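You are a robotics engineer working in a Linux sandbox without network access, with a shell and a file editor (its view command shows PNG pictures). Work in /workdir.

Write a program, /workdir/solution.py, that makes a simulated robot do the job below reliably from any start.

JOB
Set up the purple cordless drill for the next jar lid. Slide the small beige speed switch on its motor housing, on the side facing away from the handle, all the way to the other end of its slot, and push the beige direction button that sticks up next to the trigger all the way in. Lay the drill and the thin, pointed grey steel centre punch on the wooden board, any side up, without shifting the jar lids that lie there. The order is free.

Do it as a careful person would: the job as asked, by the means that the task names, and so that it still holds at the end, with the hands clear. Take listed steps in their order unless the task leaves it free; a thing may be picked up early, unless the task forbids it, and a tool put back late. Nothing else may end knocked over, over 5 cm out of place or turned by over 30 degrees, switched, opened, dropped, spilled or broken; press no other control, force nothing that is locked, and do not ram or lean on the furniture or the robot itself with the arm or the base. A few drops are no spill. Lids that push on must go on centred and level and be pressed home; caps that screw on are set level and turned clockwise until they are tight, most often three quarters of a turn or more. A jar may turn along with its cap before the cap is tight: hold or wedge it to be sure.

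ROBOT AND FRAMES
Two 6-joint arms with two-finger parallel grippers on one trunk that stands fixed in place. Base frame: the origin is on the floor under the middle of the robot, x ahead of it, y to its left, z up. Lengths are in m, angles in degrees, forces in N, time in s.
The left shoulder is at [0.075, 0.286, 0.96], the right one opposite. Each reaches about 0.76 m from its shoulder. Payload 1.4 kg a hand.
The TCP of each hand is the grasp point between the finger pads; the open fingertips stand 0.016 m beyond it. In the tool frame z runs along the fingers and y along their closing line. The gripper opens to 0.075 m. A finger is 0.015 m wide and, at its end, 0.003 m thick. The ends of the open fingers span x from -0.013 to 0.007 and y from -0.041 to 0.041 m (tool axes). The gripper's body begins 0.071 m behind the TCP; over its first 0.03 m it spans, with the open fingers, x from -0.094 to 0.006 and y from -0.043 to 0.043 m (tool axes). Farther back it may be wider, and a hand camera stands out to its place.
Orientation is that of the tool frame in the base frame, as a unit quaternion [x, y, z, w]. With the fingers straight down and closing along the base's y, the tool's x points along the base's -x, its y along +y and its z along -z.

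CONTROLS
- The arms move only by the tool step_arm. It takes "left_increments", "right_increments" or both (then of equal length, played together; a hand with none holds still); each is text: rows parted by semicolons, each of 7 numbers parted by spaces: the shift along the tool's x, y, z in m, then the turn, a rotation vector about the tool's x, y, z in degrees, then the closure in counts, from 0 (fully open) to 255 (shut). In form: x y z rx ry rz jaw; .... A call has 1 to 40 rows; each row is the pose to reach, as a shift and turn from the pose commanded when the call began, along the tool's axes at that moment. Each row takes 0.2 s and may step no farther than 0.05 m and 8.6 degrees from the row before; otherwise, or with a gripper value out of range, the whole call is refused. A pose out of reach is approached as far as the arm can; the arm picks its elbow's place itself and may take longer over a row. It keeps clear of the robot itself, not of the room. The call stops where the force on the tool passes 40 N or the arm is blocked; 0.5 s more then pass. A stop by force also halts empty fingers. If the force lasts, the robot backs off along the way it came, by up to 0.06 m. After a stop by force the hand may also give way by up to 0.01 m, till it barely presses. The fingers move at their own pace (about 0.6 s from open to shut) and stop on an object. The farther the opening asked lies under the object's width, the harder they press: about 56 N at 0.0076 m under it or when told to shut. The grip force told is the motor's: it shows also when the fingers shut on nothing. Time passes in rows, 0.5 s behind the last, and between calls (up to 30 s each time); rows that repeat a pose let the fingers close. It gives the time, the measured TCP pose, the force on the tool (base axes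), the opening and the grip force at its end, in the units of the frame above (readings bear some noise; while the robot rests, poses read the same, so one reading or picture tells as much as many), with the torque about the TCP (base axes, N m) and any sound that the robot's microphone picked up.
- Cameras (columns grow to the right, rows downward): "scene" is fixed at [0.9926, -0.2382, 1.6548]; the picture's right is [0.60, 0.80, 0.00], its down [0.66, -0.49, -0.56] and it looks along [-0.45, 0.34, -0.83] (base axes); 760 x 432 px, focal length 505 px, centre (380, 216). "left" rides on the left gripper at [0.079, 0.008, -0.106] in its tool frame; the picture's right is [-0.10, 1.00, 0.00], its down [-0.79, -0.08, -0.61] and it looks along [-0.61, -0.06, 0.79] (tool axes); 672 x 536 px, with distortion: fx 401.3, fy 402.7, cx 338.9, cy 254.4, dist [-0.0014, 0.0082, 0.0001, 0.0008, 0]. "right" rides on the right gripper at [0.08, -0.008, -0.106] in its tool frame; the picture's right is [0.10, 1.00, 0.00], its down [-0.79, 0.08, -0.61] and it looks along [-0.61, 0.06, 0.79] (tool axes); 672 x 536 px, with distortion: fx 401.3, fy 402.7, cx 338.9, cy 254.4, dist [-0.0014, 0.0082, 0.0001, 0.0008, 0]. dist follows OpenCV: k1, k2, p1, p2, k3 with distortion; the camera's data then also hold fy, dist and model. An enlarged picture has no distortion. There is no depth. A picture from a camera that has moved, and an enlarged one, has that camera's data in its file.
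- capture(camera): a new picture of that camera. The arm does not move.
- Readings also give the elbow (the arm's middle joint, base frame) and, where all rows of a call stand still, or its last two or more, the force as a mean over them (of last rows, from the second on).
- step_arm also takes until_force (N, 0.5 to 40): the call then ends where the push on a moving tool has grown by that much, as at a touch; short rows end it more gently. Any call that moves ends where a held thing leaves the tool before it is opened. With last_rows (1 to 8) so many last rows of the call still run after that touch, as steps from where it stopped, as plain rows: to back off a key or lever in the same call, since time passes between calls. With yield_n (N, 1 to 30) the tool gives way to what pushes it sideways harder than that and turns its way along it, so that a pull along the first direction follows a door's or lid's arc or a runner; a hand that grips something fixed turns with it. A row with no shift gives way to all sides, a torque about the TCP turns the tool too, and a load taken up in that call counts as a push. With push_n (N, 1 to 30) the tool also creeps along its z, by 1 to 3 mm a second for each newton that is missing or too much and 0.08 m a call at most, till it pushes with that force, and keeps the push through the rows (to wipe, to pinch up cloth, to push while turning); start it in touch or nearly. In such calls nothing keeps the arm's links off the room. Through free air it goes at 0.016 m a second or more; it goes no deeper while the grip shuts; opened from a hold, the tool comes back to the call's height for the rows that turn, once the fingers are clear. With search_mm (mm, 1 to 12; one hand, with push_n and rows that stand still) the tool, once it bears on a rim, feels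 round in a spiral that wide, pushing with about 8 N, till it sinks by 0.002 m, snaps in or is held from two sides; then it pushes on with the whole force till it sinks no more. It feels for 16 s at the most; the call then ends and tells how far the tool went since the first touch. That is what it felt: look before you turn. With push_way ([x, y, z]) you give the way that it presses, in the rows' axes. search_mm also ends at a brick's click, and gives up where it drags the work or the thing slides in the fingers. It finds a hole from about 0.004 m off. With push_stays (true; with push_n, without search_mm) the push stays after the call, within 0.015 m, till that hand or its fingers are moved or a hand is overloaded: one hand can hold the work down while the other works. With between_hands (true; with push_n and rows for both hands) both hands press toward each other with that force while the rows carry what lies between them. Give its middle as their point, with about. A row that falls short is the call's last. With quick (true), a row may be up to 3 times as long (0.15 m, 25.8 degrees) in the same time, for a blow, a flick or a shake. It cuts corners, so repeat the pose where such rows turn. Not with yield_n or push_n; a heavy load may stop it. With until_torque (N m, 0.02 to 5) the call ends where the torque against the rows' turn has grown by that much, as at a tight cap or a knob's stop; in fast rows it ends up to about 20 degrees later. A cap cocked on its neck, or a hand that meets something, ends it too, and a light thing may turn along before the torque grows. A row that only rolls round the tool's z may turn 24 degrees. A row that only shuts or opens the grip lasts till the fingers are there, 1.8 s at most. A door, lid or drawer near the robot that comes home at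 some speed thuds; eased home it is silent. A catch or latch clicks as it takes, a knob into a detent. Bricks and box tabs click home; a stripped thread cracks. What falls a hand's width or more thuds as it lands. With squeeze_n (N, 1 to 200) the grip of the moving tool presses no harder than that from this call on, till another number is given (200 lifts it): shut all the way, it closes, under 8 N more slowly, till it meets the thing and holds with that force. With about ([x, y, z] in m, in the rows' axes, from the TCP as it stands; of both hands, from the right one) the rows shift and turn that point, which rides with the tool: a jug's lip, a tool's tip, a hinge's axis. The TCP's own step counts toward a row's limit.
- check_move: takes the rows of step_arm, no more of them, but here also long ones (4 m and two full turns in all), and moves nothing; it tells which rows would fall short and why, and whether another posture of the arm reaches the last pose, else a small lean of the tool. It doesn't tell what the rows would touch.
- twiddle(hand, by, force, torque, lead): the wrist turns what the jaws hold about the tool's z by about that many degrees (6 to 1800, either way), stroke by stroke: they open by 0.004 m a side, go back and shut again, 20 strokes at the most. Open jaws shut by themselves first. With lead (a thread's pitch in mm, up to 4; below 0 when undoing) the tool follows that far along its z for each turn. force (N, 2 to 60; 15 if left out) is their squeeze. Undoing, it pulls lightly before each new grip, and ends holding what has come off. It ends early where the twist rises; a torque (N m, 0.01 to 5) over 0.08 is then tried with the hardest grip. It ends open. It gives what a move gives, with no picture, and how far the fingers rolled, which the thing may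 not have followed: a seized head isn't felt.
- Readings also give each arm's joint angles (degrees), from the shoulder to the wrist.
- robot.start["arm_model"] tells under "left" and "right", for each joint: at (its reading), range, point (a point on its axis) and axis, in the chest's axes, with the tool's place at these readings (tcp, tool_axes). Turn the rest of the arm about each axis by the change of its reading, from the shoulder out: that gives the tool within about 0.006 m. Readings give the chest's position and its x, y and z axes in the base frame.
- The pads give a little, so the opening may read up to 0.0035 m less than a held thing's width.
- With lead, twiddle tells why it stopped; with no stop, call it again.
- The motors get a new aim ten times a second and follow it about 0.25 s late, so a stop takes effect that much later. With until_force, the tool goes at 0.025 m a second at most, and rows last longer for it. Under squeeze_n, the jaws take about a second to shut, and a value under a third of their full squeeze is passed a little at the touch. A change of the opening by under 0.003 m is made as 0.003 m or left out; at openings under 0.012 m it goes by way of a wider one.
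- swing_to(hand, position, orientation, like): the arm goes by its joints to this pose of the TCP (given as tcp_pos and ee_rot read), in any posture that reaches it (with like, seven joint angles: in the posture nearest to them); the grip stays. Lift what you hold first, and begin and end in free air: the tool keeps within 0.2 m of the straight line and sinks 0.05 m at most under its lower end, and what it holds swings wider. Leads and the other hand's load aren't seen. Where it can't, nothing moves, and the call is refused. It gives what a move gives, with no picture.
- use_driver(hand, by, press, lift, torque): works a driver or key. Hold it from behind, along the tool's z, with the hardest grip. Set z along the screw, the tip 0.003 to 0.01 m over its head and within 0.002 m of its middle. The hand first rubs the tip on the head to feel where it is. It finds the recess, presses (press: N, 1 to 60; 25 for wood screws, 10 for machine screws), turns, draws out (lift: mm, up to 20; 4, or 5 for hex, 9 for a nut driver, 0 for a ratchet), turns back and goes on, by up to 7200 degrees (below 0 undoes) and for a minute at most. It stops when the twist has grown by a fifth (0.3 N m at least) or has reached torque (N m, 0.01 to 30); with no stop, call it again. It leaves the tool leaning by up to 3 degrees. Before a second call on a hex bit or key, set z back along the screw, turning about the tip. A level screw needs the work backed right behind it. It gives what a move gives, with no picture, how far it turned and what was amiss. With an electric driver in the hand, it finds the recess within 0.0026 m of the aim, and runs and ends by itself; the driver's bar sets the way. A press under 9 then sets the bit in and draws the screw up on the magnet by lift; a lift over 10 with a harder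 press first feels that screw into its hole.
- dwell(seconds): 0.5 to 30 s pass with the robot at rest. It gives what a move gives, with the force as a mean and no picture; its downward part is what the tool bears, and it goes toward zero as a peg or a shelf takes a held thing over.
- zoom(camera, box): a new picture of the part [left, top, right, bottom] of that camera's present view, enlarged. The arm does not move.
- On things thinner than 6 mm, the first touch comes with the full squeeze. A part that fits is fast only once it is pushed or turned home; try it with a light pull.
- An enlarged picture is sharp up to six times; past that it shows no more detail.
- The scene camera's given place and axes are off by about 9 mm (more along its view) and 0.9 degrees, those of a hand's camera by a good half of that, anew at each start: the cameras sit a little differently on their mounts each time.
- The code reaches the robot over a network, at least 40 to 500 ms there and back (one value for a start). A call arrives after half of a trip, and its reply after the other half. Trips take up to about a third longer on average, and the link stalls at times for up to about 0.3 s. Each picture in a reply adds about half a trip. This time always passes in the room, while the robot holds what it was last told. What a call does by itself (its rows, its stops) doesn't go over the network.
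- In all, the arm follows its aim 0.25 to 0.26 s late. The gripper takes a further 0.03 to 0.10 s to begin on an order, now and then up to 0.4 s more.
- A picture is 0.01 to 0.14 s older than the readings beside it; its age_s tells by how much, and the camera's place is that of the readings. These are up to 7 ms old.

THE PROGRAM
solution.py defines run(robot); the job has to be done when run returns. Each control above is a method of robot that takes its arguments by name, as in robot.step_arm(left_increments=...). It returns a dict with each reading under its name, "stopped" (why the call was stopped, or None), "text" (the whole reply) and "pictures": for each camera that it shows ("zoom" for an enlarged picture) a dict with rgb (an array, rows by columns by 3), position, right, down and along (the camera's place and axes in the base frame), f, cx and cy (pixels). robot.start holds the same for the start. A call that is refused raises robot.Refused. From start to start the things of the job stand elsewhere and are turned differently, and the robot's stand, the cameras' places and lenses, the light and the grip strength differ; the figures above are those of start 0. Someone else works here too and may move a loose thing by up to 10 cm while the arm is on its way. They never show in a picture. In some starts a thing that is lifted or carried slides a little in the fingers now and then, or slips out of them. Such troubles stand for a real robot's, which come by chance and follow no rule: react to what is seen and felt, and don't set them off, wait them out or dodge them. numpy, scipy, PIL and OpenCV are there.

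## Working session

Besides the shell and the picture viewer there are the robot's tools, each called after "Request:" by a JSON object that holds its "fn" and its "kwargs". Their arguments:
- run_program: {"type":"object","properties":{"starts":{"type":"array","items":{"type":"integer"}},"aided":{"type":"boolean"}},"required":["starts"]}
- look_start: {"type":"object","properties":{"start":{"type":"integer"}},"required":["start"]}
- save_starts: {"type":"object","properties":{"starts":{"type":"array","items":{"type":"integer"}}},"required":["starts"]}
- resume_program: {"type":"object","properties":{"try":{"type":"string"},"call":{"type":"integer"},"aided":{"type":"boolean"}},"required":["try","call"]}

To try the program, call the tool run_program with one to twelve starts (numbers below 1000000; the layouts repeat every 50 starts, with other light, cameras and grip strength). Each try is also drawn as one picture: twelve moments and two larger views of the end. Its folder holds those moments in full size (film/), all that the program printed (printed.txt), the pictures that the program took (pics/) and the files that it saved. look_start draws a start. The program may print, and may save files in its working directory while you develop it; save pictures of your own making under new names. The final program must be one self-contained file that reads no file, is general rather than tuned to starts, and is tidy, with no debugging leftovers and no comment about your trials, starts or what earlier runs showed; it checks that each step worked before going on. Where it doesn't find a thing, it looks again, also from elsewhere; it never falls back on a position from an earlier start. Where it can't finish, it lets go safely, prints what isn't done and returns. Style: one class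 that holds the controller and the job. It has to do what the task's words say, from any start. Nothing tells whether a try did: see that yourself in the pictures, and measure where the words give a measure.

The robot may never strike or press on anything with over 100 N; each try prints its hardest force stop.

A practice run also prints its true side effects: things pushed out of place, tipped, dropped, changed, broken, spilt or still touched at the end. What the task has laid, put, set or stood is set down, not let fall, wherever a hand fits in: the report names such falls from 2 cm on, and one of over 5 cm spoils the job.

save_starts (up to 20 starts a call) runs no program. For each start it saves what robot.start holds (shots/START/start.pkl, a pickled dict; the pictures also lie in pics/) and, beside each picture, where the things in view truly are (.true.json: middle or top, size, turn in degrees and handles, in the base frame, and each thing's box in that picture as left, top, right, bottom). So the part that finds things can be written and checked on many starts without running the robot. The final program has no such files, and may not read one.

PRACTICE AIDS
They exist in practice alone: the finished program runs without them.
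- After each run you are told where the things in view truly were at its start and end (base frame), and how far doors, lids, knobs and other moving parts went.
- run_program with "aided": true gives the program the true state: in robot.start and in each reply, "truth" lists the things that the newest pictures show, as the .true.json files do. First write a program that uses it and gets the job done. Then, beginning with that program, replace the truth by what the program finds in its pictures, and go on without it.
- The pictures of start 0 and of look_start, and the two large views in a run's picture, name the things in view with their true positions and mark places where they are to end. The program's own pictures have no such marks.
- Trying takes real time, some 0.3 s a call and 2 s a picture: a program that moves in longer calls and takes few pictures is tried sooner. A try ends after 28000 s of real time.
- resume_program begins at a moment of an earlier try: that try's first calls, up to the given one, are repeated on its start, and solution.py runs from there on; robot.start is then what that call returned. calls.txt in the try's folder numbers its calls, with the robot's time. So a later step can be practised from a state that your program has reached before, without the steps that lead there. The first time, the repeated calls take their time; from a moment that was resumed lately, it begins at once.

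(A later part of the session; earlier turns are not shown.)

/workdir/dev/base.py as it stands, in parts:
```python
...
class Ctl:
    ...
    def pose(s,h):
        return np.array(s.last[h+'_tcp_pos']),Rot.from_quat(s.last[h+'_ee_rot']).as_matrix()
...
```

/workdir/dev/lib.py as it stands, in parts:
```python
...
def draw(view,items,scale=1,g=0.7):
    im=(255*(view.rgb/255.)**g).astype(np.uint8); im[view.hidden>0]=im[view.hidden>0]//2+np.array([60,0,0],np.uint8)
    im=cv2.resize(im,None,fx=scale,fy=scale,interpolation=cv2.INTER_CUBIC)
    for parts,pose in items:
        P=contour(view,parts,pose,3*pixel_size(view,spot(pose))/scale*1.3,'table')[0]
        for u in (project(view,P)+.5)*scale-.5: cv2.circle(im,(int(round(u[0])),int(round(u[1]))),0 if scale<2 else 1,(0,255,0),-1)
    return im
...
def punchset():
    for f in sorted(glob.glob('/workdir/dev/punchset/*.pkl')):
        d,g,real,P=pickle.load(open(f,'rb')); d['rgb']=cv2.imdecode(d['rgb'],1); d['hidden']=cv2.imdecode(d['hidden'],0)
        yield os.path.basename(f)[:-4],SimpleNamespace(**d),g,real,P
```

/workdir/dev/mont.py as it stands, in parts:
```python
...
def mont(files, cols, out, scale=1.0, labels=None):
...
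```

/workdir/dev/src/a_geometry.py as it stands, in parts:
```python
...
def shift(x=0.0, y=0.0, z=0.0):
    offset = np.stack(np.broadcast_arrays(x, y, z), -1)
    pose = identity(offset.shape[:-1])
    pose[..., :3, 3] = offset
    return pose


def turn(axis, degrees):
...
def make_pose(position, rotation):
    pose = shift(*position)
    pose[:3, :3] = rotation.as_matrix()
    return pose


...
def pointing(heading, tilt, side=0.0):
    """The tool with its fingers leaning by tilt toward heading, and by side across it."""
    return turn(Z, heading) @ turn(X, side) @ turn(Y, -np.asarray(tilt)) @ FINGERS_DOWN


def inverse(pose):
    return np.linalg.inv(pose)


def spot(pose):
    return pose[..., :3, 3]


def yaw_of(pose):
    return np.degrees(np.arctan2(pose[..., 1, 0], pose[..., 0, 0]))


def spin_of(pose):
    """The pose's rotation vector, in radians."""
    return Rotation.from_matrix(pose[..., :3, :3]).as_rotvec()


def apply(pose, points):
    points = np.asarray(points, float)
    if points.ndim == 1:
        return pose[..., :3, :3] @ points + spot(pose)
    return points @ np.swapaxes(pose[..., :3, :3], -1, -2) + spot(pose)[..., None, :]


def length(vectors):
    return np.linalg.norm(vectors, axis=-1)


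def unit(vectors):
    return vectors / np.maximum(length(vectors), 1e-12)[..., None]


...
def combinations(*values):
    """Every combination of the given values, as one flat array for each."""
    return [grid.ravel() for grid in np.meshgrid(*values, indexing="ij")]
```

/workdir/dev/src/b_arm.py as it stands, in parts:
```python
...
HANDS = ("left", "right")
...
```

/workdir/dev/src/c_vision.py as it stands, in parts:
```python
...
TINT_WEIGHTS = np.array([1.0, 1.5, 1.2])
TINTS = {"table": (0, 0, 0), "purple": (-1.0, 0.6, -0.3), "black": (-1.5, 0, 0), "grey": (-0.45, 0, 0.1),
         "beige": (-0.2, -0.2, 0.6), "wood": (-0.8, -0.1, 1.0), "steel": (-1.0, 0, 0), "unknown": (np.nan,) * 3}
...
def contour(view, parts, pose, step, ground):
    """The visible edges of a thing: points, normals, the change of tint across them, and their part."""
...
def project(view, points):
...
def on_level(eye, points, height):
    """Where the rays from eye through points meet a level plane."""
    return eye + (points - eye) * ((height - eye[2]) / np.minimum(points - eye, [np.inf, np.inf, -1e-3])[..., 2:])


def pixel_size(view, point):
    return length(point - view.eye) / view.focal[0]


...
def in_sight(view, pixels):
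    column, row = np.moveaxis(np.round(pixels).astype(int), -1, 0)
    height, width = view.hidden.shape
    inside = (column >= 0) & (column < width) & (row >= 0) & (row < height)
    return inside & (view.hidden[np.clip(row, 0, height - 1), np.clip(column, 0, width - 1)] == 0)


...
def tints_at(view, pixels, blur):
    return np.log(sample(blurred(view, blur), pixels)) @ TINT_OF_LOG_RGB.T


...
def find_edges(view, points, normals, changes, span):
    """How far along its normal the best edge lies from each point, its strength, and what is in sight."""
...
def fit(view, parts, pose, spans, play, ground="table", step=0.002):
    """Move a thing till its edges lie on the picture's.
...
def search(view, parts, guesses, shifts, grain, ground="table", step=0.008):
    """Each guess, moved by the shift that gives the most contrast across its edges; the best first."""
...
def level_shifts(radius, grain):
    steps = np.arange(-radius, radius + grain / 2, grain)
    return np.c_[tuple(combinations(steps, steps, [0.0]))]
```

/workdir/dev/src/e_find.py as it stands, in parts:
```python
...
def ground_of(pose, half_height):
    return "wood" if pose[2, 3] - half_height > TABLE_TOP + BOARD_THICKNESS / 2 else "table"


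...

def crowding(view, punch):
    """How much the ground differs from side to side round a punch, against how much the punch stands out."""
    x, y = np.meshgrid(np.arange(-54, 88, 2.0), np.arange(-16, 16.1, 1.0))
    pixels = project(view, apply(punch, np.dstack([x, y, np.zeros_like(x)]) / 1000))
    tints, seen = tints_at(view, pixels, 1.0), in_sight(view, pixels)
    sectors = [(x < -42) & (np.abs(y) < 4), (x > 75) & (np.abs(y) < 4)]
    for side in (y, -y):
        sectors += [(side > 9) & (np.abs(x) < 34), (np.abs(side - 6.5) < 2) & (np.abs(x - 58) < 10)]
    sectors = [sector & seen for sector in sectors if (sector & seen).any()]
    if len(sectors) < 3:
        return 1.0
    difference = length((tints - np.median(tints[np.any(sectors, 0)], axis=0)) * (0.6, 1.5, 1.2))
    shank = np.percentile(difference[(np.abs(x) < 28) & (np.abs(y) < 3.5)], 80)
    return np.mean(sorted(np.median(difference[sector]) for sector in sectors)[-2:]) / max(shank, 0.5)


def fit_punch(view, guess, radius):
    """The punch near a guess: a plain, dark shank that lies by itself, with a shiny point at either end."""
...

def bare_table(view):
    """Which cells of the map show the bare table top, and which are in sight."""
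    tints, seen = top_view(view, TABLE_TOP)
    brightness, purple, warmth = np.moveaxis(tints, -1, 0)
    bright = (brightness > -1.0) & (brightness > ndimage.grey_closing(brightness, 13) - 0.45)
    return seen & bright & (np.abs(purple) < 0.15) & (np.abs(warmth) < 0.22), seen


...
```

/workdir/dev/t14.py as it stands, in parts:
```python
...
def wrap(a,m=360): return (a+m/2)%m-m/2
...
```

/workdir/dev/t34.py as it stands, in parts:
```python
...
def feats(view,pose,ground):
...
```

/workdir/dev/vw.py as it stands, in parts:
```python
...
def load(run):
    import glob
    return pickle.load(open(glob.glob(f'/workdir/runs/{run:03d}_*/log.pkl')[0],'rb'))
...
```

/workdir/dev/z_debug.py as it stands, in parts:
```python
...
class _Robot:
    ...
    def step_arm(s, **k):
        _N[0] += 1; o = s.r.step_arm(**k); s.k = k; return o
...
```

```bash
cd /workdir/dev; cat > t35.py <<'E'
from t34 import *
sat=lambda a,t,n=0.5: np.nan_to_num(np.clip(np.asarray(a)/t,0,1),nan=n)
def vec(f):
    R=f['R']; top=max(np.nanmax(R),0.4) if np.isfinite(R).any() else 1
    return np.array([sat(f['ss'],0.25).min(),sat(f['tp'],0.3).mean(),sat(f['bt'],0.3),sat(R[:2],top).min(),sat(R[2:4],top).min(),sat(R[4:],top).min(),sat(f['R2'][:2],top).min(),sat(f['R2'][2:4],top).min(),min(f['letter']/0.06,1),np.nan_to_num(f['out'],nan=1),sat(top-1.4,0.8)])
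names='ss tp bt Rs Rt Re Ns Nt let out black'.split()
if not os.path.exists('/tmp/pf.pkl') or len(sys.argv)>1:
    S=[]
    for n,view,guess,real,P in punchset():
        if n.endswith('hand'): continue
        ground = ground_of(guess, PUNCH_HALF_HEIGHT); radius=0.036 if '_h' in n else 0.02
        start = search(view, PUNCH[:1], guess @ turn(Z, np.arange(-12, 13, 3)), level_shifts(radius, 0.002), 0.002, ground, 0.003)[0]
        shank = fit(view, PUNCH[:1], start, (3, 2, 1.5, 1, 1), (0.01, 0.01, 0.002, 0.01, 0.01, 0.2), ground, 0.001)
        S.append((n,real,np.array([vec(feats(view,shank.pose@turn(Z,end)@shift(x=along),ground)) for end, along in zip(*combinations((0, 180), np.arange(-0.012, 0.013, 0.002)))])))
    pickle.dump(S,open('/tmp/pf.pkl','wb'))
S=pickle.load(open('/tmp/pf.pkl','rb')); V=np.array([s[2] for s in S]); y=np.array([s[1] for s in S])*2.-1
from scipy.optimize import minimize
def train(m,lam=0.02):
    def loss(w): return np.mean(np.log1p(np.exp(-y[m]*((V[m]@w[:-1]).max(1)+w[-1]))))+lam*0.05*np.sum(w[:-1]**2)
    return minimize(loss,np.r_[1,1,1,1,1,1,1,1,-1,-1,-1,-4.]).x
def report(w):
    s=(V@w).max(1); o=np.argsort(s); k=(V@w).argmax(1)
    for i in [i for i in o if y[i]>0][:6]+[i for i in o[::-1] if y[i]<0][:6]: print(int(y[i]),f'{s[i]:.2f}',S[i][0].ljust(13),V[i,k[i]].round(2))
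w=train(np.ones(len(y),bool)); print(dict(zip(names,(w/np.abs(w[:-1]).sum()).round(2).tolist()))); report(w[:-1]/np.abs(w[:-1]).sum())
E
python3 t35.py x
```

```text
{'ss': 0.06, 'tp': 0.15, 'bt': 0.1, 'Rs': 0.13, 'Rt': 0.09, 'Re': 0.07, 'Ns': 0.09, 'Nt': 0.04, 'let': -0.14, 'out': -0.06, 'black': -0.07}
1 0.43 019_19_z010   [1.   0.62 1.   0.6  0.81 1.   0.27 0.29 0.26 0.61 0.  ]
1 0.44 019_19_z079   [1.   0.63 1.   0.61 0.82 1.   0.27 0.34 0.26 0.61 0.  ]
1 0.44 019_19_z102   [1.   0.63 1.   0.59 0.84 0.99 0.3  0.41 0.25 0.7  0.  ]
1 0.49 019_40_h13    [1.   0.73 1.   0.77 0.89 0.82 0.59 0.74 0.49 0.28 0.22]
1 0.50 015_30_zcen   [0.53 0.71 1.   0.81 0.96 0.85 0.55 0.79 0.33 0.41 0.04]
1 0.51 019_7_z006    [0.26 1.   0.65 0.9  0.88 0.98 0.41 0.45 0.15 0.29 0.  ]
-1 0.39 019_4_z229    [1.   0.32 0.99 0.74 0.81 0.86 0.79 0.85 0.8  0.6  0.09]
-1 0.38 018_21_z054   [1.   0.66 1.   0.36 0.96 0.74 0.   0.13 0.24 0.52 0.  ]
-1 0.38 018_21_z229   [1.   0.62 1.   0.36 0.96 0.74 0.   0.18 0.24 0.52 0.  ]
-1 0.37 019_1_z006    [1.   0.48 0.17 0.64 0.99 0.76 0.25 0.97 0.12 0.65 0.1 ]
-1 0.37 019_4_z158    [1.   0.33 0.93 0.73 0.76 0.82 0.79 0.8  0.84 0.55 0.14]
-1 0.35 019_4_h349    [0.55 0.62 0.71 0.86 0.68 0.79 0.58 0.38 0.69 0.73 0.  ]
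```

```bash
cd /workdir/dev; cat > t36.py <<'E'
from t14 import *
import warnings; warnings.simplefilter('ignore')
def likeness(view, pose, ground):
    points, normals, _, _ = contour(view, PUNCH, pose, 0.0015, ground)
    x, y, _ = 1000 * apply(inverse(pose), points).T
    outward = np.arange(-2, 11.1, 0.5)
    lines = project(view, points[:, None] + normals[:, None] * outward[:, None] / 1000)
    tints = tints_at(view, lines, 0.0003 / pixel_size(view, spot(pose)))
    tints[~in_sight(view, lines)] = np.nan
    stretches = [(side * y > 0) & (np.abs(x - middle) < half) for middle, half in ((0, 26), (52, 12)) for side in (1, -1)]
    stretches += [(x < 0) & (normals @ pose[:3, 0] < -0.4), x > 64]
    profiles = np.array([np.nanmedian(tints[stretch], 0) for stretch in stretches]) * TINT_WEIGHTS
    steps = length(profiles[:, 2:] - profiles[:, :-2])
    edge, beyond = steps[:, 1:6].max(1), steps[:, 9:].max(1)
    top = apply(pose, np.dstack([*np.meshgrid(np.arange(-22, 25, 1.5), np.arange(-3, 3.1, 1.5)), np.full((5,32),4)]) / 1000)
    shank = tints_at(view, project(view, top), 0.0003 / pixel_size(view, spot(pose))) * TINT_WEIGHTS
    contrast = (profiles[:, -7:].mean(1) - np.median(shank, (0, 1))) @ unit((np.array(TINTS[ground]) - TINTS['steel']) * TINT_WEIGHTS)
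    return edge, beyond, contrast, np.abs(np.diff(shank[..., 0], axis=1)).mean(), length(profiles[:,-7:].mean(1)-np.nanmedian(profiles[:,-7:].mean(1),0))
if __name__=='__main__':
    S=[]
    for n,view,guess,real,P in punchset():
        if n.endswith('hand'): continue
        ground = ground_of(guess, PUNCH_HALF_HEIGHT); radius=0.036 if '_h' in n else 0.02
        start = search(view, PUNCH[:1], guess @ turn(Z, np.arange(-12, 13, 3)), level_shifts(radius, 0.002), 0.002, ground, 0.003)[0]
        shank = fit(view, PUNCH[:1], start, (3, 2, 1.5, 1, 1), (0.01, 0.01, 0.002, 0.01, 0.01, 0.2), ground, 0.001)
        S.append((n,real,np.array([np.hstack(likeness(view,shank.pose@turn(Z,end)@shift(x=along),ground)) for end, along in zip(*combinations((0, 180), np.arange(-0.012, 0.013, 0.002)))])))
    pickle.dump(S,open('/tmp/pf.pkl','wb'))
E
python3 t36.py; cat > t37.py <<'E'
import pickle,numpy as np,warnings; warnings.simplefilter('ignore'); np.set_printoptions(precision=2,suppress=True,linewidth=200)
S=pickle.load(open('/tmp/pf.pkl','rb')); V=np.array([s[2] for s in S]); y=np.array([s[1] for s in S])
edge,beyond,con,let,dev=V[...,:6],V[...,6:12],V[...,12:18],V[...,18],V[...,19:]
sat=lambda a,n: np.nan_to_num(np.clip(a,0,1),nan=n)
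W=np.array([1,1,1,1,.5,.5])/5
E=sat(edge[...,:5]/0.25,0.5).mean(-1)
B=sat((beyond-0.1)/0.5,0.2); D=sat(dev/np.maximum(np.nanmedian(con,-1),0.3)[...,None],0.2)
F=np.stack([E,B[...,:4].max(-1),B@W,D[...,:4].max(-1),D@W,sat(let/0.08,0),sat((0.7-np.nanmedian(con,-1))/0.5,1)],-1)
for w in ([1,0,-1,0,-1,-.5,-.5],[1,-.3,-.5,-.3,-.5,-.5,-.5],[1,-.5,0,-.5,0,-.5,-.5]):
    s=(F@w).max(1); k=(F@w).argmax(1); o=np.argsort(s); print(w)
    for i in [i for i in o if y[i]][:5]+[i for i in o[::-1] if not y[i]][:5]: print(int(y[i]),f'{s[i]:.2f}',S[i][0].ljust(13),F[i,k[i]])
E
python3 t37.py
```

```text
[1, 0, -1, 0, -1, -0.5, -0.5]
1 0.30 019_19_z102   [0.88 1.   0.33 0.64 0.16 0.18 0.  ]
1 0.36 019_4_z195    [0.96 0.68 0.21 0.67 0.28 0.24 0.  ]
1 0.37 019_19_z079   [0.92 0.97 0.2  0.55 0.15 0.4  0.  ]
1 0.39 019_4_z227    [0.98 0.7  0.21 0.6  0.26 0.24 0.  ]
1 0.39 019_4_z156    [1.   0.71 0.21 0.65 0.27 0.26 0.  ]
0 0.57 019_1_z006    [0.83 0.14 0.1  0.25 0.12 0.09 0.  ]
0 0.45 015_1_zcha    [0.87 0.51 0.19 0.51 0.15 0.17 0.  ]
0 0.38 019_4_h388    [0.87 0.35 0.12 0.66 0.25 0.24 0.  ]
0 0.35 019_4_z229    [0.98 0.22 0.1  0.28 0.22 0.64 0.  ]
0 0.32 019_19_z015   [0.96 0.56 0.28 0.92 0.24 0.23 0.  ]
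[1, -0.3, -0.5, -0.3, -0.5, -0.5, -0.5]
1 0.05 019_19_z102   [0.88 1.   0.33 0.64 0.16 0.18 0.  ]
1 0.09 019_19_z079   [0.92 0.97 0.2  0.55 0.15 0.4  0.  ]
1 0.10 019_19_z010   [0.94 1.   0.2  0.54 0.15 0.4  0.  ]
1 0.19 019_4_z195    [0.98 0.73 0.28 0.55 0.3  0.23 0.  ]
1 0.23 019_4_z227    [0.98 0.7  0.21 0.6  0.26 0.24 0.  ]
0 0.56 019_1_z006    [0.83 0.14 0.1  0.25 0.12 0.09 0.  ]
0 0.36 019_4_z229    [1.   0.21 0.11 0.25 0.21 0.67 0.  ]
0 0.31 015_1_zcha    [0.87 0.51 0.19 0.51 0.15 0.17 0.  ]
0 0.26 019_4_z158    [0.93 0.23 0.1  0.24 0.22 0.73 0.  ]
0 0.26 019_4_h388    [0.87 0.35 0.12 0.66 0.25 0.24 0.  ]
[1, -0.5, 0, -0.5, 0, -0.5, -0.5]
1 -0.03 019_19_z079   [0.88 1.   0.27 0.62 0.16 0.21 0.  ]
1 -0.03 019_19_z010   [0.94 1.   0.2  0.54 0.15 0.4  0.  ]
1 -0.03 019_19_z102   [0.88 1.   0.33 0.64 0.16 0.18 0.  ]
1 0.23 019_4_z195    [0.98 0.73 0.28 0.55 0.3  0.23 0.  ]
1 0.26 019_4_z227    [0.98 0.69 0.26 0.52 0.28 0.23 0.  ]
0 0.59 019_1_z006    [0.83 0.14 0.1  0.25 0.12 0.09 0.  ]
0 0.43 019_4_z229    [1.   0.21 0.11 0.25 0.21 0.67 0.  ]
0 0.33 019_4_z158    [0.93 0.23 0.1  0.24 0.22 0.73 0.  ]
0 0.28 015_1_zcha    [0.87 0.51 0.19 0.51 0.15 0.17 0.  ]
0 0.24 019_4_h388    [0.87 0.35 0.12 0.66 0.25 0.24 0.  ]
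```

```bash
cd /workdir/dev; cat > t38.py <<'E'
from t36 import *
S={s[0]:s for s in pickle.load(open('/tmp/pf.pkl','rb'))}; ims=[];labs=[]
for n,view,guess,real,P in punchset():
    if n in sys.argv[1:]:
        f=fit_punch(view,guess,0.036 if '_h' in n else 0.02); u=np.clip(project(view,spot(f.pose)).astype(int),(200,200),np.array(view.rgb.shape[1::-1])-200)
        ims.append(np.ascontiguousarray(draw(view,[(PUNCH,f.pose)],1)[u[1]-200:u[1]+200,u[0]-200:u[0]+200])); labs.append(f'{n} {f.quality:.2f} {spot(f.pose)}')
mont(ims,4,'/workdir/view/p7.png',1,labs)
E
python3 t38.py 019_1_z006 015_1_zcha 019_4_h388 019_4_z229 019_19_z010 018_21_z054 019_19_z015 019_40_z006
```

```text
(no output)
```

View /workdir/view/p7.png

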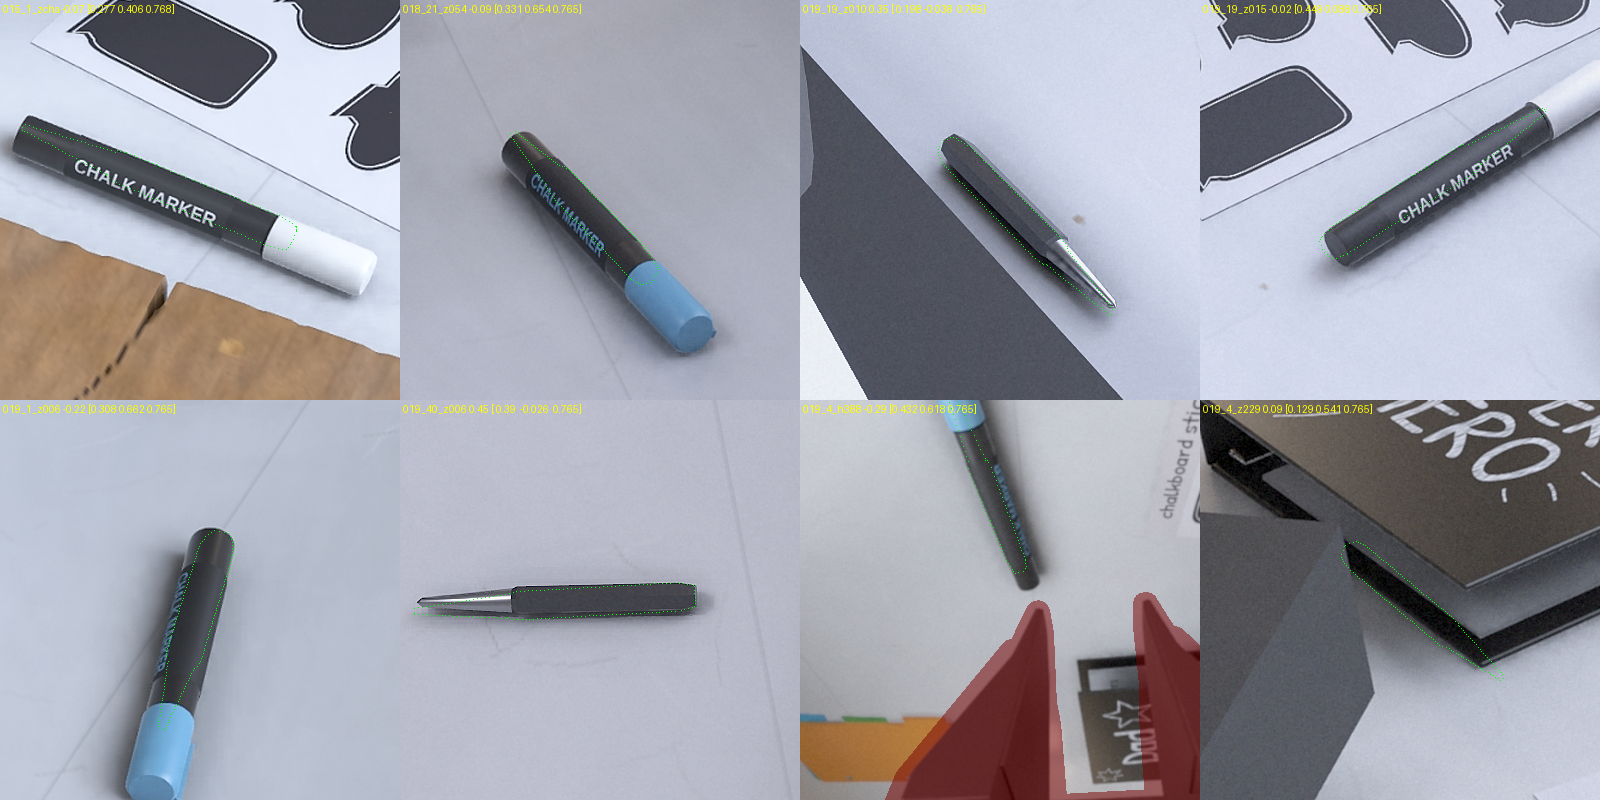

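```bash
cd /workdir/dev; cat > t39.py <<'E'
import t34,t36
from t14 import *
import warnings; warnings.simplefilter('ignore')
sat=lambda a,t=1,n=0.5: np.nan_to_num(np.clip(np.asarray(a)/t,0,1),nan=n)
names='sq point let crowd ss sh tp bt Rs Rt Re Rmin Ns Nt out black E Bmax Bm Dmax Dm weak tpmin capcol'.split()
def vec(view,pose,ground,shank):
    f=t34.feats(view,pose,ground); R=f['R']; top=max(np.nanmax(R),0.4) if np.isfinite(R).any() else 1
    edge,beyond,con,let,dev=t36.likeness(view,pose,ground); W=np.array([1,1,1,1,.5,.5])/5
    B=sat((beyond-0.1)/0.5,1,0.2); D=sat(dev/np.maximum(np.nanmedian(con),0.3),1,0.2)
    points, normals, changes, _ = contour(view, PUNCH[1:], pose, 0.001, ground)
    edges = [find_edges(view, points, normals, sign * changes, 0.0008) for sign in (1, -1)]
    met = np.any([(np.abs(offsets) < 0.0007) & (strengths > 0.06) for offsets, strengths, _ in edges], 0)
    point=met.sum() / max(edges[0][2].sum(), 0.5 * len(met))
    return np.array([shank.quality,point,sat(f['letter'],.08),min(crowding(view,pose),1),sat(f['ss'],.25).min(),sat(f['sh'],.25).min(),sat(f['tp'],.3).mean(),sat(f['bt'],.3),sat(R[:2],top).min(),sat(R[2:4],top).min(),sat(R[4:],top).min(),sat(R,top).min(),
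      sat(f['R2'][:2],top).min(),sat(f['R2'][2:4],top).min(),np.nan_to_num(f['out'],nan=1),sat(top-1.4,.8),sat(edge[:5],.25).mean(),B[:4].max(),B@W,D[:4].max(),D@W,sat(0.7-np.nanmedian(con),.5,1),sat(edge[2:4],.25).min(),0])
if __name__=='__main__':
    S=[]
    for k,(n,view,guess,real,P) in enumerate(punchset()):
        if n.endswith('hand') or k%2!=int(sys.argv[1]): continue
        ground = ground_of(guess, PUNCH_HALF_HEIGHT); radius=0.036 if '_h' in n else 0.02
        start = search(view, PUNCH[:1], guess @ turn(Z, np.arange(-12, 13, 3)), level_shifts(radius, 0.002), 0.002, ground, 0.003)[0]
        shank = fit(view, PUNCH[:1], start, (3, 2, 1.5, 1, 1), (0.01, 0.01, 0.002, 0.01, 0.01, 0.2), ground, 0.001)
        S.append((n,real,np.array([vec(view,shank.pose@turn(Z,end)@shift(x=along),ground,shank) for end, along in zip(*combinations((0, 180), np.arange(-0.01, 0.011, 0.002)))])))
    pickle.dump((names,S),open(f'/tmp/pf{sys.argv[1]}.pkl','wb'))
E
python3 t39.py 0 & python3 t39.py 1; wait; cat > t40.py <<'E'
import pickle,numpy as np; np.set_printoptions(precision=2,suppress=True,linewidth=200)
from scipy.optimize import minimize
names,S=pickle.load(open('/tmp/pf0.pkl','rb')); S+=pickle.load(open('/tmp/pf1.pkl','rb'))[1]
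V=np.array([s[2] for s in S]); y=np.array([s[1] for s in S])*2.-1; sg=np.sign(V[y>0].mean((0,1))-V[y<0].mean((0,1))+1e-9)
def train(I):
    f=lambda w: np.mean(np.log1p(np.exp(-y*((V[...,I]@w[:-1]).max(1)+w[-1]))))+0.0005*np.sum(w[:-1]**2)
    r=minimize(f,np.r_[3*sg[I],-1.]); return r.fun,r.x[:-1]
I=[]
for k in range(7):
    l,w,j=min(((*train(I+[j]),j) for j in range(len(names)-1) if j not in I),key=lambda r:r[0]); I.append(j); w=w/np.abs(w).sum(); s=(V[...,I]@w).max(1)
    print(f'{l:.3f}',dict(zip([names[i] for i in I],w.round(2).tolist())),np.sort(s[y>0])[[0,1,2,5,20]],np.sort(s[y<0])[::-1][[0,1,2,5,20]])
E
python3 t40.py
```

```text
0.252 {'Rs': 1.0} [0.61 0.63 0.64 0.86 0.92] [1.   0.98 0.86 0.74 0.52]
0.174 {'Rs': 0.59, 'let': -0.41} [0.27 0.28 0.28 0.41 0.46] [0.38 0.37 0.32 0.26 0.14]
0.128 {'Rs': 0.39, 'let': -0.3, 'tp': 0.31} [0.48 0.48 0.48 0.5  0.57] [0.39 0.39 0.39 0.37 0.3 ]
0.095 {'Rs': 0.25, 'let': -0.27, 'tp': 0.26, 'crowd': -0.22} [0.24 0.24 0.25 0.29 0.35] [0.14 0.13 0.13 0.09 0.02]
0.078 {'Rs': 0.2, 'let': -0.21, 'tp': 0.24, 'crowd': -0.19, 'Rt': 0.16} [0.35 0.36 0.36 0.39 0.44] [0.23 0.21 0.21 0.18 0.12]
0.071 {'Rs': 0.2, 'let': -0.2, 'tp': 0.16, 'crowd': -0.18, 'Rt': 0.14, 'tpmin': 0.11} [0.38 0.39 0.39 0.4  0.46] [0.24 0.23 0.23 0.21 0.12]
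0.063 {'Rs': 0.16, 'let': -0.14, 'tp': 0.16, 'crowd': -0.18, 'Rt': 0.14, 'tpmin': 0.12, 'black': -0.1} [0.36 0.37 0.37 0.39 0.44] [0.23 0.21 0.2  0.17 0.11]
```

```bash
cd /workdir/dev; sed -i 's/if j not in I)/if j not in I and names[j] not in ("crowd","sq","point"))/' t40.py; python3 t40.py | tail -4; python3 - <<'E'
import pickle,numpy as np; np.set_printoptions(precision=2,suppress=True,linewidth=200)
names,S=pickle.load(open('/tmp/pf0.pkl','rb')); S+=pickle.load(open('/tmp/pf1.pkl','rb'))[1]
V=np.array([s[2] for s in S]); y=np.array([s[1] for s in S]); I=[names.index(n) for n in 'Rs Rt tp let crowd'.split()]; F=V[...,I]; w=np.array([1,1,1,-1,-1])/3
s=(F@w).max(1); k=(F@w).argmax(1); o=np.argsort(s)
for i in [i for i in o if y[i]][:7]+[i for i in o[::-1] if not y[i]][:7]: print(int(y[i]),f'{s[i]:.2f}',S[i][0].ljust(13),F[i,k[i]])
E
```

```text
0.099 {'Rs': 0.3, 'let': -0.21, 'tp': 0.27, 'Rt': 0.21} [0.56 0.56 0.57 0.61 0.66] [0.48 0.45 0.44 0.42 0.35]
0.088 {'Rs': 0.23, 'let': -0.2, 'tp': 0.24, 'Rt': 0.18, 'Rmin': 0.15} [0.56 0.56 0.56 0.6  0.65] [0.49 0.44 0.43 0.42 0.34]
0.078 {'Rs': 0.23, 'let': -0.18, 'tp': 0.16, 'Rt': 0.16, 'Rmin': 0.15, 'tpmin': 0.12} [0.57 0.58 0.58 0.6  0.65] [0.47 0.43 0.42 0.42 0.35]
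0.071 {'Rs': 0.19, 'let': -0.13, 'tp': 0.17, 'Rt': 0.15, 'Rmin': 0.15, 'tpmin': 0.12, 'black': -0.1} [0.54 0.55 0.57 0.57 0.62] [0.46 0.4  0.4  0.38 0.33]
1 0.57 019_19_z079   [0.59 0.76 1.   0.23 0.42]
1 0.58 019_19_z102   [0.57 0.76 1.   0.19 0.41]
1 0.58 019_19_z010   [0.59 0.76 1.   0.2  0.41]
1 0.61 019_4_h85     [0.91 0.97 0.85 0.18 0.7 ]
1 0.63 019_4_h82     [0.9  0.97 0.68 0.2  0.46]
1 0.65 019_4_z156    [0.81 0.85 1.   0.26 0.46]
1 0.65 019_4_z195    [0.8  0.84 1.   0.23 0.46]
0 0.43 019_4_z162    [0.9  0.92 0.18 0.5  0.22]
0 0.35 019_4_h349    [0.85 0.87 0.34 0.51 0.5 ]
0 0.34 019_19_z008   [0.6  0.82 1.   1.   0.39]
0 0.33 019_1_z006    [0.63 0.98 0.1  0.11 0.62]
0 0.32 018_21_z309   [0.5  0.75 0.19 0.25 0.22]
0 0.32 015_1_zcha    [0.63 0.56 0.5  0.16 0.58]
0 0.29 018_21_z227   [0.41 0.91 0.56 0.41 0.61]
```

```bash
cd /workdir/dev; python3 - <<'E'
p='src/e_find.py'; s=open(p).read()
a=s.index('def crowding'); b=s.index('def bare_table')
s=s[:a]+'''def punch_likeness(view, pose, ground):
    """How much a pose shows a punch: a plain, dark shank and a sharply edged point, with even ground all round."""
    points, normals, _, _ = contour(view, PUNCH, pose, 0.0015, ground)
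    blur = 0.0003 / pixel_size(view, spot(pose))
    lines = project(view, points[:, None] + normals[:, None] * np.arange(-0.0015, 0.0101, 0.0005)[:, None])
    tints, seen = tints_at(view, lines, blur) * TINT_WEIGHTS, in_sight(view, lines).all(1)
    x, y, _ = apply(inverse(pose), points).T
    stretches = [(side * y > 0) & (np.abs(x - middle) < half)
                 for middle, half in ((0, 0.026), (0.052, 0.012)) for side in (1, -1)] + [x < -0.03, x > 0.064]
    if not all((stretch & seen).any() for stretch in stretches[:4]):
        return 0.0
    around = np.array([np.median(tints[stretch & seen, -9:].mean(1), 0) for stretch in stretches if (stretch & seen).any()])
    edges = length(tints[:, 2:7] - tints[:, :5]).max(1)
    point = np.mean([min(np.median(edges[stretch & seen]) / 0.3, 1) for stretch in stretches[2:4]])
    top = np.dstack(np.broadcast_arrays(np.arange(-22, 25, 1.5), np.arange(-3, 3.1, 1.5)[:, None], 4)) / 1000
    shank = tints_at(view, project(view, apply(pose, top)), blur) * TINT_WEIGHTS
    lettering = min(np.abs(np.diff(shank[..., 0], axis=1)).mean() / 0.08, 1)
    toward_ground = unit((np.array(TINTS[ground]) - TINTS["steel"]) * TINT_WEIGHTS)
    contrast = around @ toward_ground - np.percentile(shank @ toward_ground, 30)
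    sides = np.clip(contrast[:4] / max(contrast.max(), 0.4), 0, 1).reshape(2, 2).min(1).sum()
    unevenness = np.sort(length(around - np.median(around, 0)))[-2:].mean() / max(np.median(contrast), 0.5)
    return (sides + point - lettering - min(unevenness, 1)) / 3


def fit_punch(view, guess, radius):
    """The punch near a guess, with its point at either end."""
    ground = ground_of(guess, PUNCH_HALF_HEIGHT)
    guesses = guess @ turn(Z, np.arange(-12, 13, 3))
    start = search(view, PUNCH[:1], guesses, level_shifts(radius, 0.002), 0.002, ground, 0.003)[0]
    shank = fit(view, PUNCH[:1], start, (3, 2, 1.5, 1, 1), (0.01, 0.01, 0.002, 0.01, 0.01, 0.2), ground, 0.001)
    end, along = combinations((0, 180), np.arange(-0.01, 0.011, 0.002))
    poses = shank.pose @ turn(Z, end) @ shift(x=along)
    qualities = np.array([punch_likeness(view, pose, ground) for pose in poses]) - 5 * np.abs(along)
    return SimpleNamespace(pose=poses[qualities.argmax()], seen=shank.seen, quality=qualities.max())


'''+s[b:]
open(p,'w').write(s)
p='src/c_vision.py'; s=open(p).read()
s=s.replace('''    return eye + (points - eye) * ((height - eye[2]) / np.minimum(points - eye, [np.inf, np.inf, -1e-3])[..., 2:])''','''    return eye + (points - eye) * (height - eye[..., 2:]) / np.minimum((points - eye)[..., 2:], -1e-3)''')
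open(p,'w').write(s)
E
cat > t41.py <<'E'
from t14 import *
R=[]
for n,v,g,real,P in punchset():
    if n.endswith('hand'): continue
    f=fit_punch(v,g,0.036 if '_h' in n else 0.02); R.append((f.quality,n,real,round(wrap(yaw_of(f.pose)-yaw_of(P))) if real else 0,f.seen))
R.sort()
print([(n,round(float(q),2)) for q,n,r,a,s in R if r][:10]); print([(n,round(float(q),2)) for q,n,r,a,s in R[::-1] if not r][:10]); print('flipped',[n for q,n,r,a,s in R if abs(a)>10], 'median',np.median([q for q,n,r,a,s in R if r]))
E
python3 t41.py
```

```text
[('019_19_z079', 0.56), ('019_19_z102', 0.58), ('019_19_z010', 0.58), ('019_40_h13', 0.62), ('019_4_h85', 0.64), ('015_4_zcen', 0.65), ('019_4_h82', 0.67), ('019_4_z156', 0.67), ('019_4_z195', 0.67), ('019_4_z227', 0.68)]
[('019_4_h349', 0.46), ('019_4_z162', 0.43), ('019_1_z006', 0.41), ('018_21_z054', 0.39), ('019_4_z006', 0.39), ('018_21_z229', 0.38), ('015_1_zcha', 0.35), ('019_4_z229', 0.35), ('019_19_z008', 0.33), ('019_4_z158', 0.31)]
flipped [] median 0.7683647266843806
```

```bash
cd /workdir/dev; grep -c punch_likeness src/e_find.py; cat > t42.py <<'E'
from t14 import *
ims=[];labs=[]
for s in (7,40):
    L=open(f'/workdir/runs/019_start{s}/detail.txt').read().split('\n'); n=None; last=None; out=[]
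    for l in L:
        if 'capture left' in l or 'capture right' in l: n=int(l.split()[1])
        if l.startswith('== '): last=l
        if l.strip()=='withdraw' and 'slide' in last and n not in out: out.append(n)
    for n in out[:4 if s==7 else 2]:
        ims.append(np.ascontiguousarray(cv2.imread(f'/workdir/runs/019_start{s}/o{n:03d}.jpg')[...,::-1])); labs.append(f'{s} #{n}')
mont(ims,3,'/workdir/view/s1.png',0.8,labs)
E
python3 t42.py; grep -n -i -E "force|stop" ../runs/019_start7/detail.txt | cut -c1-200
```

```text
2
326:  # 200 l at [361  73 792] err [ 6 -4 11] [ 0 -2  0] F [-0.2, 0.2, 3.0] w 0.0407 stopped in row 1 (left hand): the force on the tool passed its limit at 40 N (the readings are from after the stop)
406:  # 251 l at [337 109 789] err [ 72 -51  58] [ -3 -19   3] F [-1.3, 1.9, 3.4] w 0.0407 stopped in row 1 (left hand): the force on the tool passed its limit at 40 N (the readings are from after the
448:  # 278 l at [341 105 790] err [ 84 -58  68] [ -3 -22   5] F [0.5, 0.5, 2.0] w 0.0407 stopped in row 1 (left hand): the force on the tool passed its limit at 45 N (the readings are from after the 
```

View /workdir/view/s1.png

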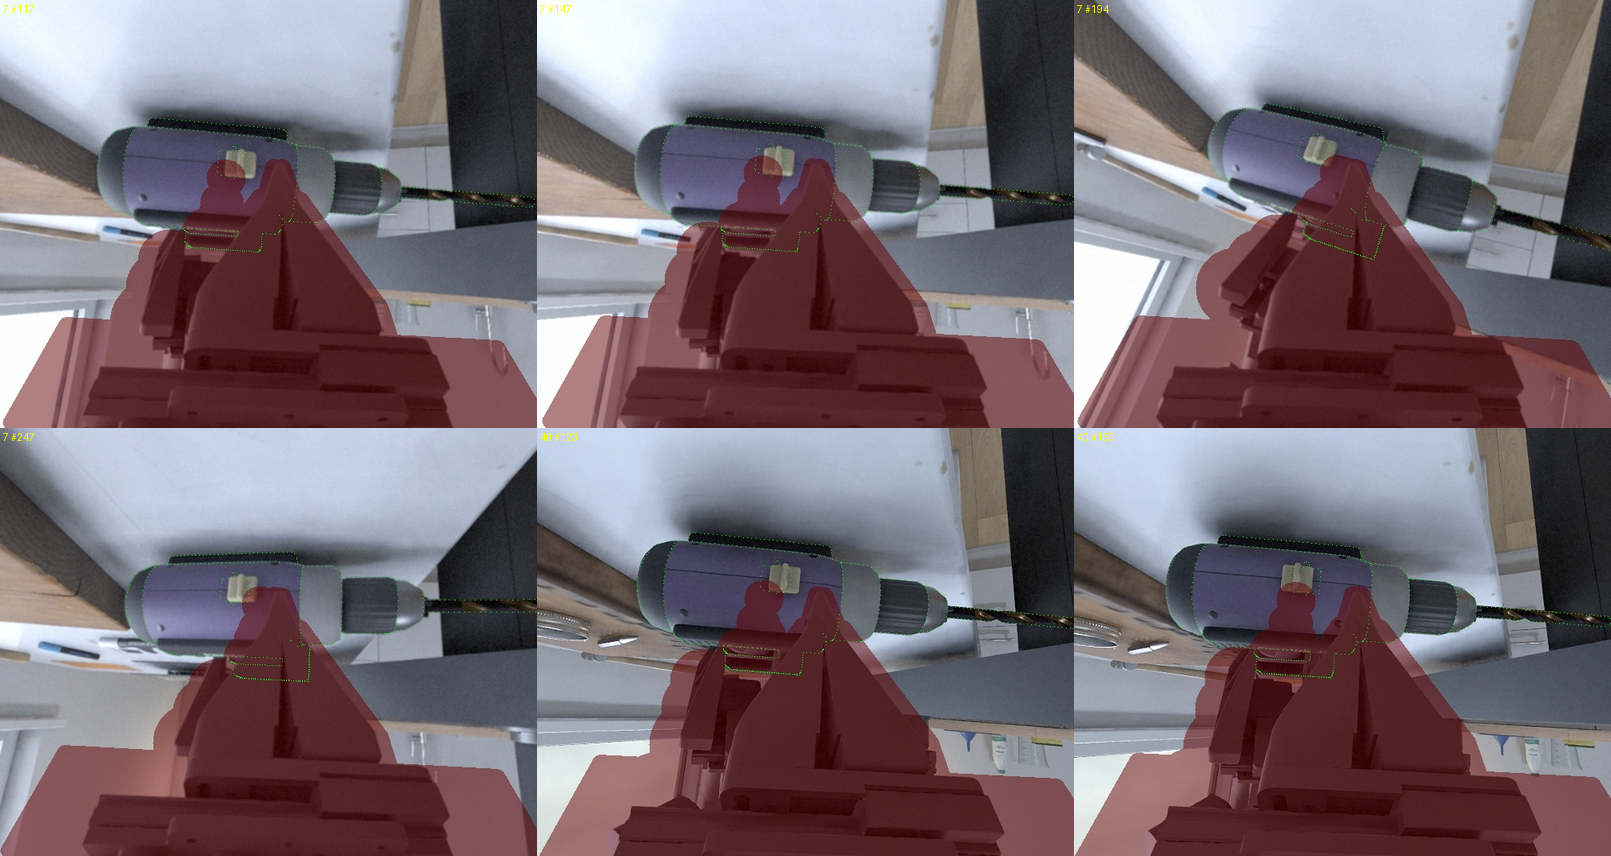

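```bash
cd /workdir/dev; cat src/a_geometry.py src/b_arm.py > ../solution.py; cat >> ../solution.py <<'E'
np.set_printoptions(precision=1,suppress=True,linewidth=170)
def run(robot):
    st={'o':robot.start}
    def tool(h): o=st['o']; return make_pose(o[h+'_tcp_pos'],Rotation.from_quat(o[h+'_ee_rot']))
    def rows(cmd,poses):
        s=inverse(cmd)@poses
        return '; '.join(' '.join(f'{v:.5f}' for v in r)+' 255' for r in np.c_[spot(s),np.degrees(spin_of(s))])
    def show(tag):
        o=st['o']; print(tag,*[f"{h[0]} {1000*spot(tool(h))} F{o[h+'_force']}" for h in HANDS],o['stopped'],[l[:150] for l in o['text'].split('\n') if 'reach' in l])
    C={'left':shift(0.28,0.17,0.84)@pointing(0,0),'right':shift(0.36,-0.09,0.84)@pointing(0,0)}
    def home():
        for h in HANDS: st['o']=robot.swing_to(hand=h,position=spot(C[h]).tolist(),orientation=Rotation.from_matrix(C[h][:3,:3]).as_quat().tolist())
        show('home')
    def go(tag,**d):
        st['o']=robot.step_arm(**{h+'_increments':rows(C[h],shift(*(np.linspace(0,1,21)[1:,None]*v).T)@C[h]) for h,v in d.items()}); show(tag)
    for mode in ('single','both','reach'):
        home(); go('left down 84 (cmd 756)',left=(0,0,-.084))
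        if mode=='single': go('ram',right=(0,0,-.15))
        if mode=='both': go('ram',right=(0,0,-.15),left=(0,0,-.01))
        if mode=='reach': go('far',right=(0.3,0,0.1),left=(0,0,-.01))
        go('up 60',left=(0,0,.06),right=(-.03,0,.06))
E
```

```text
(no output)
```

Request:
{"fn": "run_program", "kwargs": {"starts": [7], "aided": true}}

```text
start 7: the program ran to its end; ended at 48 s after 15 calls; force stops 0; side effects: none; picture: runs/021_start7/film.png
truly, at the start (base frame, m): drill speed switch middle [0.598, -0.214, 0.793], slid to 0.0 (shut 0.0, open 0.009); drill direction switch middle [0.647, -0.176, 0.797], slid to 0.004 (shut -0.004, open 0.004); cordless drill middle [0.672, -0.16, 0.793], turned 135.0 degrees; backing board top [0.62, 0.179, 0.793], turned 34.0 degrees; centre punch middle [0.402, 0.014, 0.765], turned 158.0 degrees; pine backing board middle [0.661, 0.208, 0.776], turned 34.0 degrees; drill chuck middle [0.56, -0.134, 0.793], turned to -0.0 degrees (shut 0.0, open 360.0); drill trigger middle [0.648, -0.151, 0.793], slid to -0.0 (shut 0.0, open 0.007)
truly, at the end (base frame, m): drill speed switch middle [0.598, -0.214, 0.793], slid to 0.0 (shut 0.0, open 0.009); drill direction switch middle [0.647, -0.176, 0.797], slid to 0.004 (shut -0.004, open 0.004); cordless drill middle [0.672, -0.16, 0.793], turned 135.0 degrees; backing board top [0.62, 0.179, 0.793], turned 34.0 degrees; centre punch middle [0.402, 0.014, 0.765], turned 158.0 degrees; pine backing board middle [0.661, 0.208, 0.776], turned 34.0 degrees; drill chuck middle [0.56, -0.134, 0.793], turned to -0.0 degrees (shut 0.0, open 360.0); drill trigger middle [0.648, -0.151, 0.793], slid to -0.0 (shut 0.0, open 0.007); battery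 pack middle [0.745, -0.096, 0.793], turned 135.0 degrees; screw band middle [0.738, 0.212, 0.801], turned 96.0 degrees; drilled jar lid middle [0.738, 0.212, 0.796], turned 96.0 degrees
truly, parts that move: drill speed switch slides from 0 (shut) to 9 (open) mm: 0 at the start, 0 to 0 on the way, 0 at the end; drill direction switch slides from -4 (shut) to 4 (open) mm: 4 at the start, 4 to 4 on the way, 4 at the end; drill chuck turns from 0 (shut) to 360 (open) degrees: -0 at the start, -0 to -0 on the way, -0 at the end; drill trigger slides from 0 (shut) to 7 (open) mm: -0 at the start, -0 to -0 on the way, -0 at the end
home l [282.  170.5 838.6] F[4.5, -3.1, -1.0] r [361.  -87.3 841.2] F[-3.6, -1.1, 0.1] None []
left down 84 (cmd 756) l [283.1 168.7 774.6] F[-0.4, 1.0, 17.0] r [360.2 -87.4 841.2] F[-0.9, -1.0, -0.5] None []
ram l [283.3 168.7 774.4] F[-1.7, 0.7, 17.2] r [360.2 -86.6 766.3] F[-4.2, -4.2, 39.0] None []
up 60 l [277.7 171.3 811.9] F[-0.5, 1.1, -2.7] r [357.7 -83.9 776. ] F[5.9, -1.6, 14.2] None []
home l [278.7 171.4 836.5] F[-0.1, 0.4, -2.5] r [355.4 -91.9 831.9] F[1.8, 2.7, -2.6] None []
left down 84 (cmd 756) l [282.  168.9 774.4] F[-2.5, 2.6, 16.3] r [355.6 -91.7 831.8] F[-0.6, 1.1, -1.3] None []
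ram l [282.6 169.  773.9] F[-1.7, 2.0, 25.4] r [361.7 -87.9 766. ] F[-4.3, -4.7, 38.4] None []
up 60 l [277.2 171.9 801.9] F[0.7, 0.9, -1.6] r [359.3 -85.7 776. ] F[4.4, -1.7, 13.1] None []
home l [277.1 170.9 836.4] F[-0.9, 0.8, -2.8] r [355.4 -92.  831.7] F[-0.4, 0.7, -4.4] None []
left down 84 (cmd 756) l [281.7 168.  774.3] F[-1.8, 2.3, 17.8] r [356.4 -92.4 832.8] F[-0.5, 0.6, -2.2] None []
far l [281.8 168.1 774.1] F[-3.1, 1.8, 22.4] r [501.1 -82.1 882.6] F[-11.8, -5.0, -2.3] None ['right hand out of reach, approached as far as the arm can: row 9 (row 9: joint 4 at its end (1 is at the shoulder); short by 0.016 m and 0.0 degrees)']
up 60 l [276.2 170.8 789.8] F[0.2, 0.1, -2.4] r [479.8 -85.  908.4] F[4.6, 1.6, -1.5] None ['right hand out of reach, approached as far as the arm can: row 14 (row 14: joint 4 at its end (1 is at the shoulder); short by 0.005 m and 0.0 degrees']
```

```bash
cd /workdir; sed -i "s/right=(0,0,-.15)/right=(0,0,-.2)/g; s/('single','both','reach')/('single','both')/" solution.py; grep -c "\-.2)" solution.py
```

```text
3
```

Request:
{"fn": "run_program", "kwargs": {"starts": [7], "aided": true}}

```text
start 7: the program ran to its end; ended at 33 s after 10 calls; force stops 2, the hardest at 43 N; side effects: none; picture: runs/022_start7/film.png
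truly, at the start (base frame, m): drill speed switch middle [0.598, -0.214, 0.793], slid to 0.0 (shut 0.0, open 0.009); drill direction switch middle [0.647, -0.176, 0.797], slid to 0.004 (shut -0.004, open 0.004); cordless drill middle [0.672, -0.16, 0.793], turned 135.0 degrees; backing board top [0.62, 0.179, 0.793], turned 34.0 degrees; centre punch middle [0.402, 0.014, 0.765], turned 158.0 degrees; pine backing board middle [0.661, 0.208, 0.776], turned 34.0 degrees; drill chuck middle [0.56, -0.134, 0.793], turned to -0.0 degrees (shut 0.0, open 360.0); drill trigger middle [0.648, -0.151, 0.793], slid to -0.0 (shut 0.0, open 0.007)
truly, at the end (base frame, m): cordless drill middle [0.672, -0.16, 0.793], turned 135.0 degrees; backing board top [0.62, 0.179, 0.793], turned 34.0 degrees; centre punch middle [0.402, 0.014, 0.765], turned 158.0 degrees; pine backing board middle [0.661, 0.208, 0.776], turned 34.0 degrees; drill chuck middle [0.56, -0.134, 0.793], turned to -0.0 degrees (shut 0.0, open 360.0); drill trigger middle [0.648, -0.151, 0.793], slid to -0.0 (shut 0.0, open 0.007); battery pack middle [0.745, -0.096, 0.793], turned 135.0 degrees
truly, parts that move: drill speed switch slides from 0 (shut) to 9 (open) mm: 0 at the start, 0 to 0 on the way, 0 at the end; drill direction switch slides from -4 (shut) to 4 (open) mm: 4 at the start, 4 to 4 on the way, 4 at the end; drill chuck turns from 0 (shut) to 360 (open) degrees: -0 at the start, -0 to -0 on the way, -0 at the end; drill trigger slides from 0 (shut) to 7 (open) mm: -0 at the start, -0 to -0 on the way, -0 at the end
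home l [280.8 170.5 838.6] F[3.0, -1.5, -0.6] r [361.  -87.5 841.8] F[-4.5, -1.4, 0.9] None []
left down 84 (cmd 756) l [282.6 169.1 774.7] F[-0.8, 0.4, 16.5] r [360.7 -87.3 841.8] F[-0.3, -0.3, 0.3] None []
ram l [282.1 169.2 775.8] F[-0.6, -0.5, 0.4] r [351.5 -92.  775.5] F[-0.3, -1.1, 3.7] stopped in row 17 (right hand): the force on the tool passed its limit at 42 N (the readings are from after the stop); the commanded pose is now the measured one []
up 60 l [280.3 170.  830.8] F[-3.0, 1.7, -1.3] r [333.1 -87.2 824.1] F[4.6, 1.1, -1.0] None []
home l [278.3 171.1 837.2] F[0.2, 1.5, -2.3] r [358.6 -87.8 842.7] F[-7.7, -3.5, 0.5] None []
left down 84 (cmd 756) l [282.4 168.2 774.4] F[-2.3, 2.6, 16.6] r [358.5 -87.7 842.5] F[-4.9, -1.6, -0.6] None []
ram l [279.6 169.9 776.3] F[0.8, -0.2, 0.4] r [349.5 -91.6 775.5] F[-0.9, -1.0, 3.7] stopped in row 17 (right hand): the force on the tool passed its limit at 43 N (the readings are from after the stop); the commanded pose is now the measured one []
up 60 l [280.  170.2 829.5] F[-0.2, 0.1, -2.8] r [333.6 -86.  822.4] F[4.7, 2.1, -1.6] None []
```

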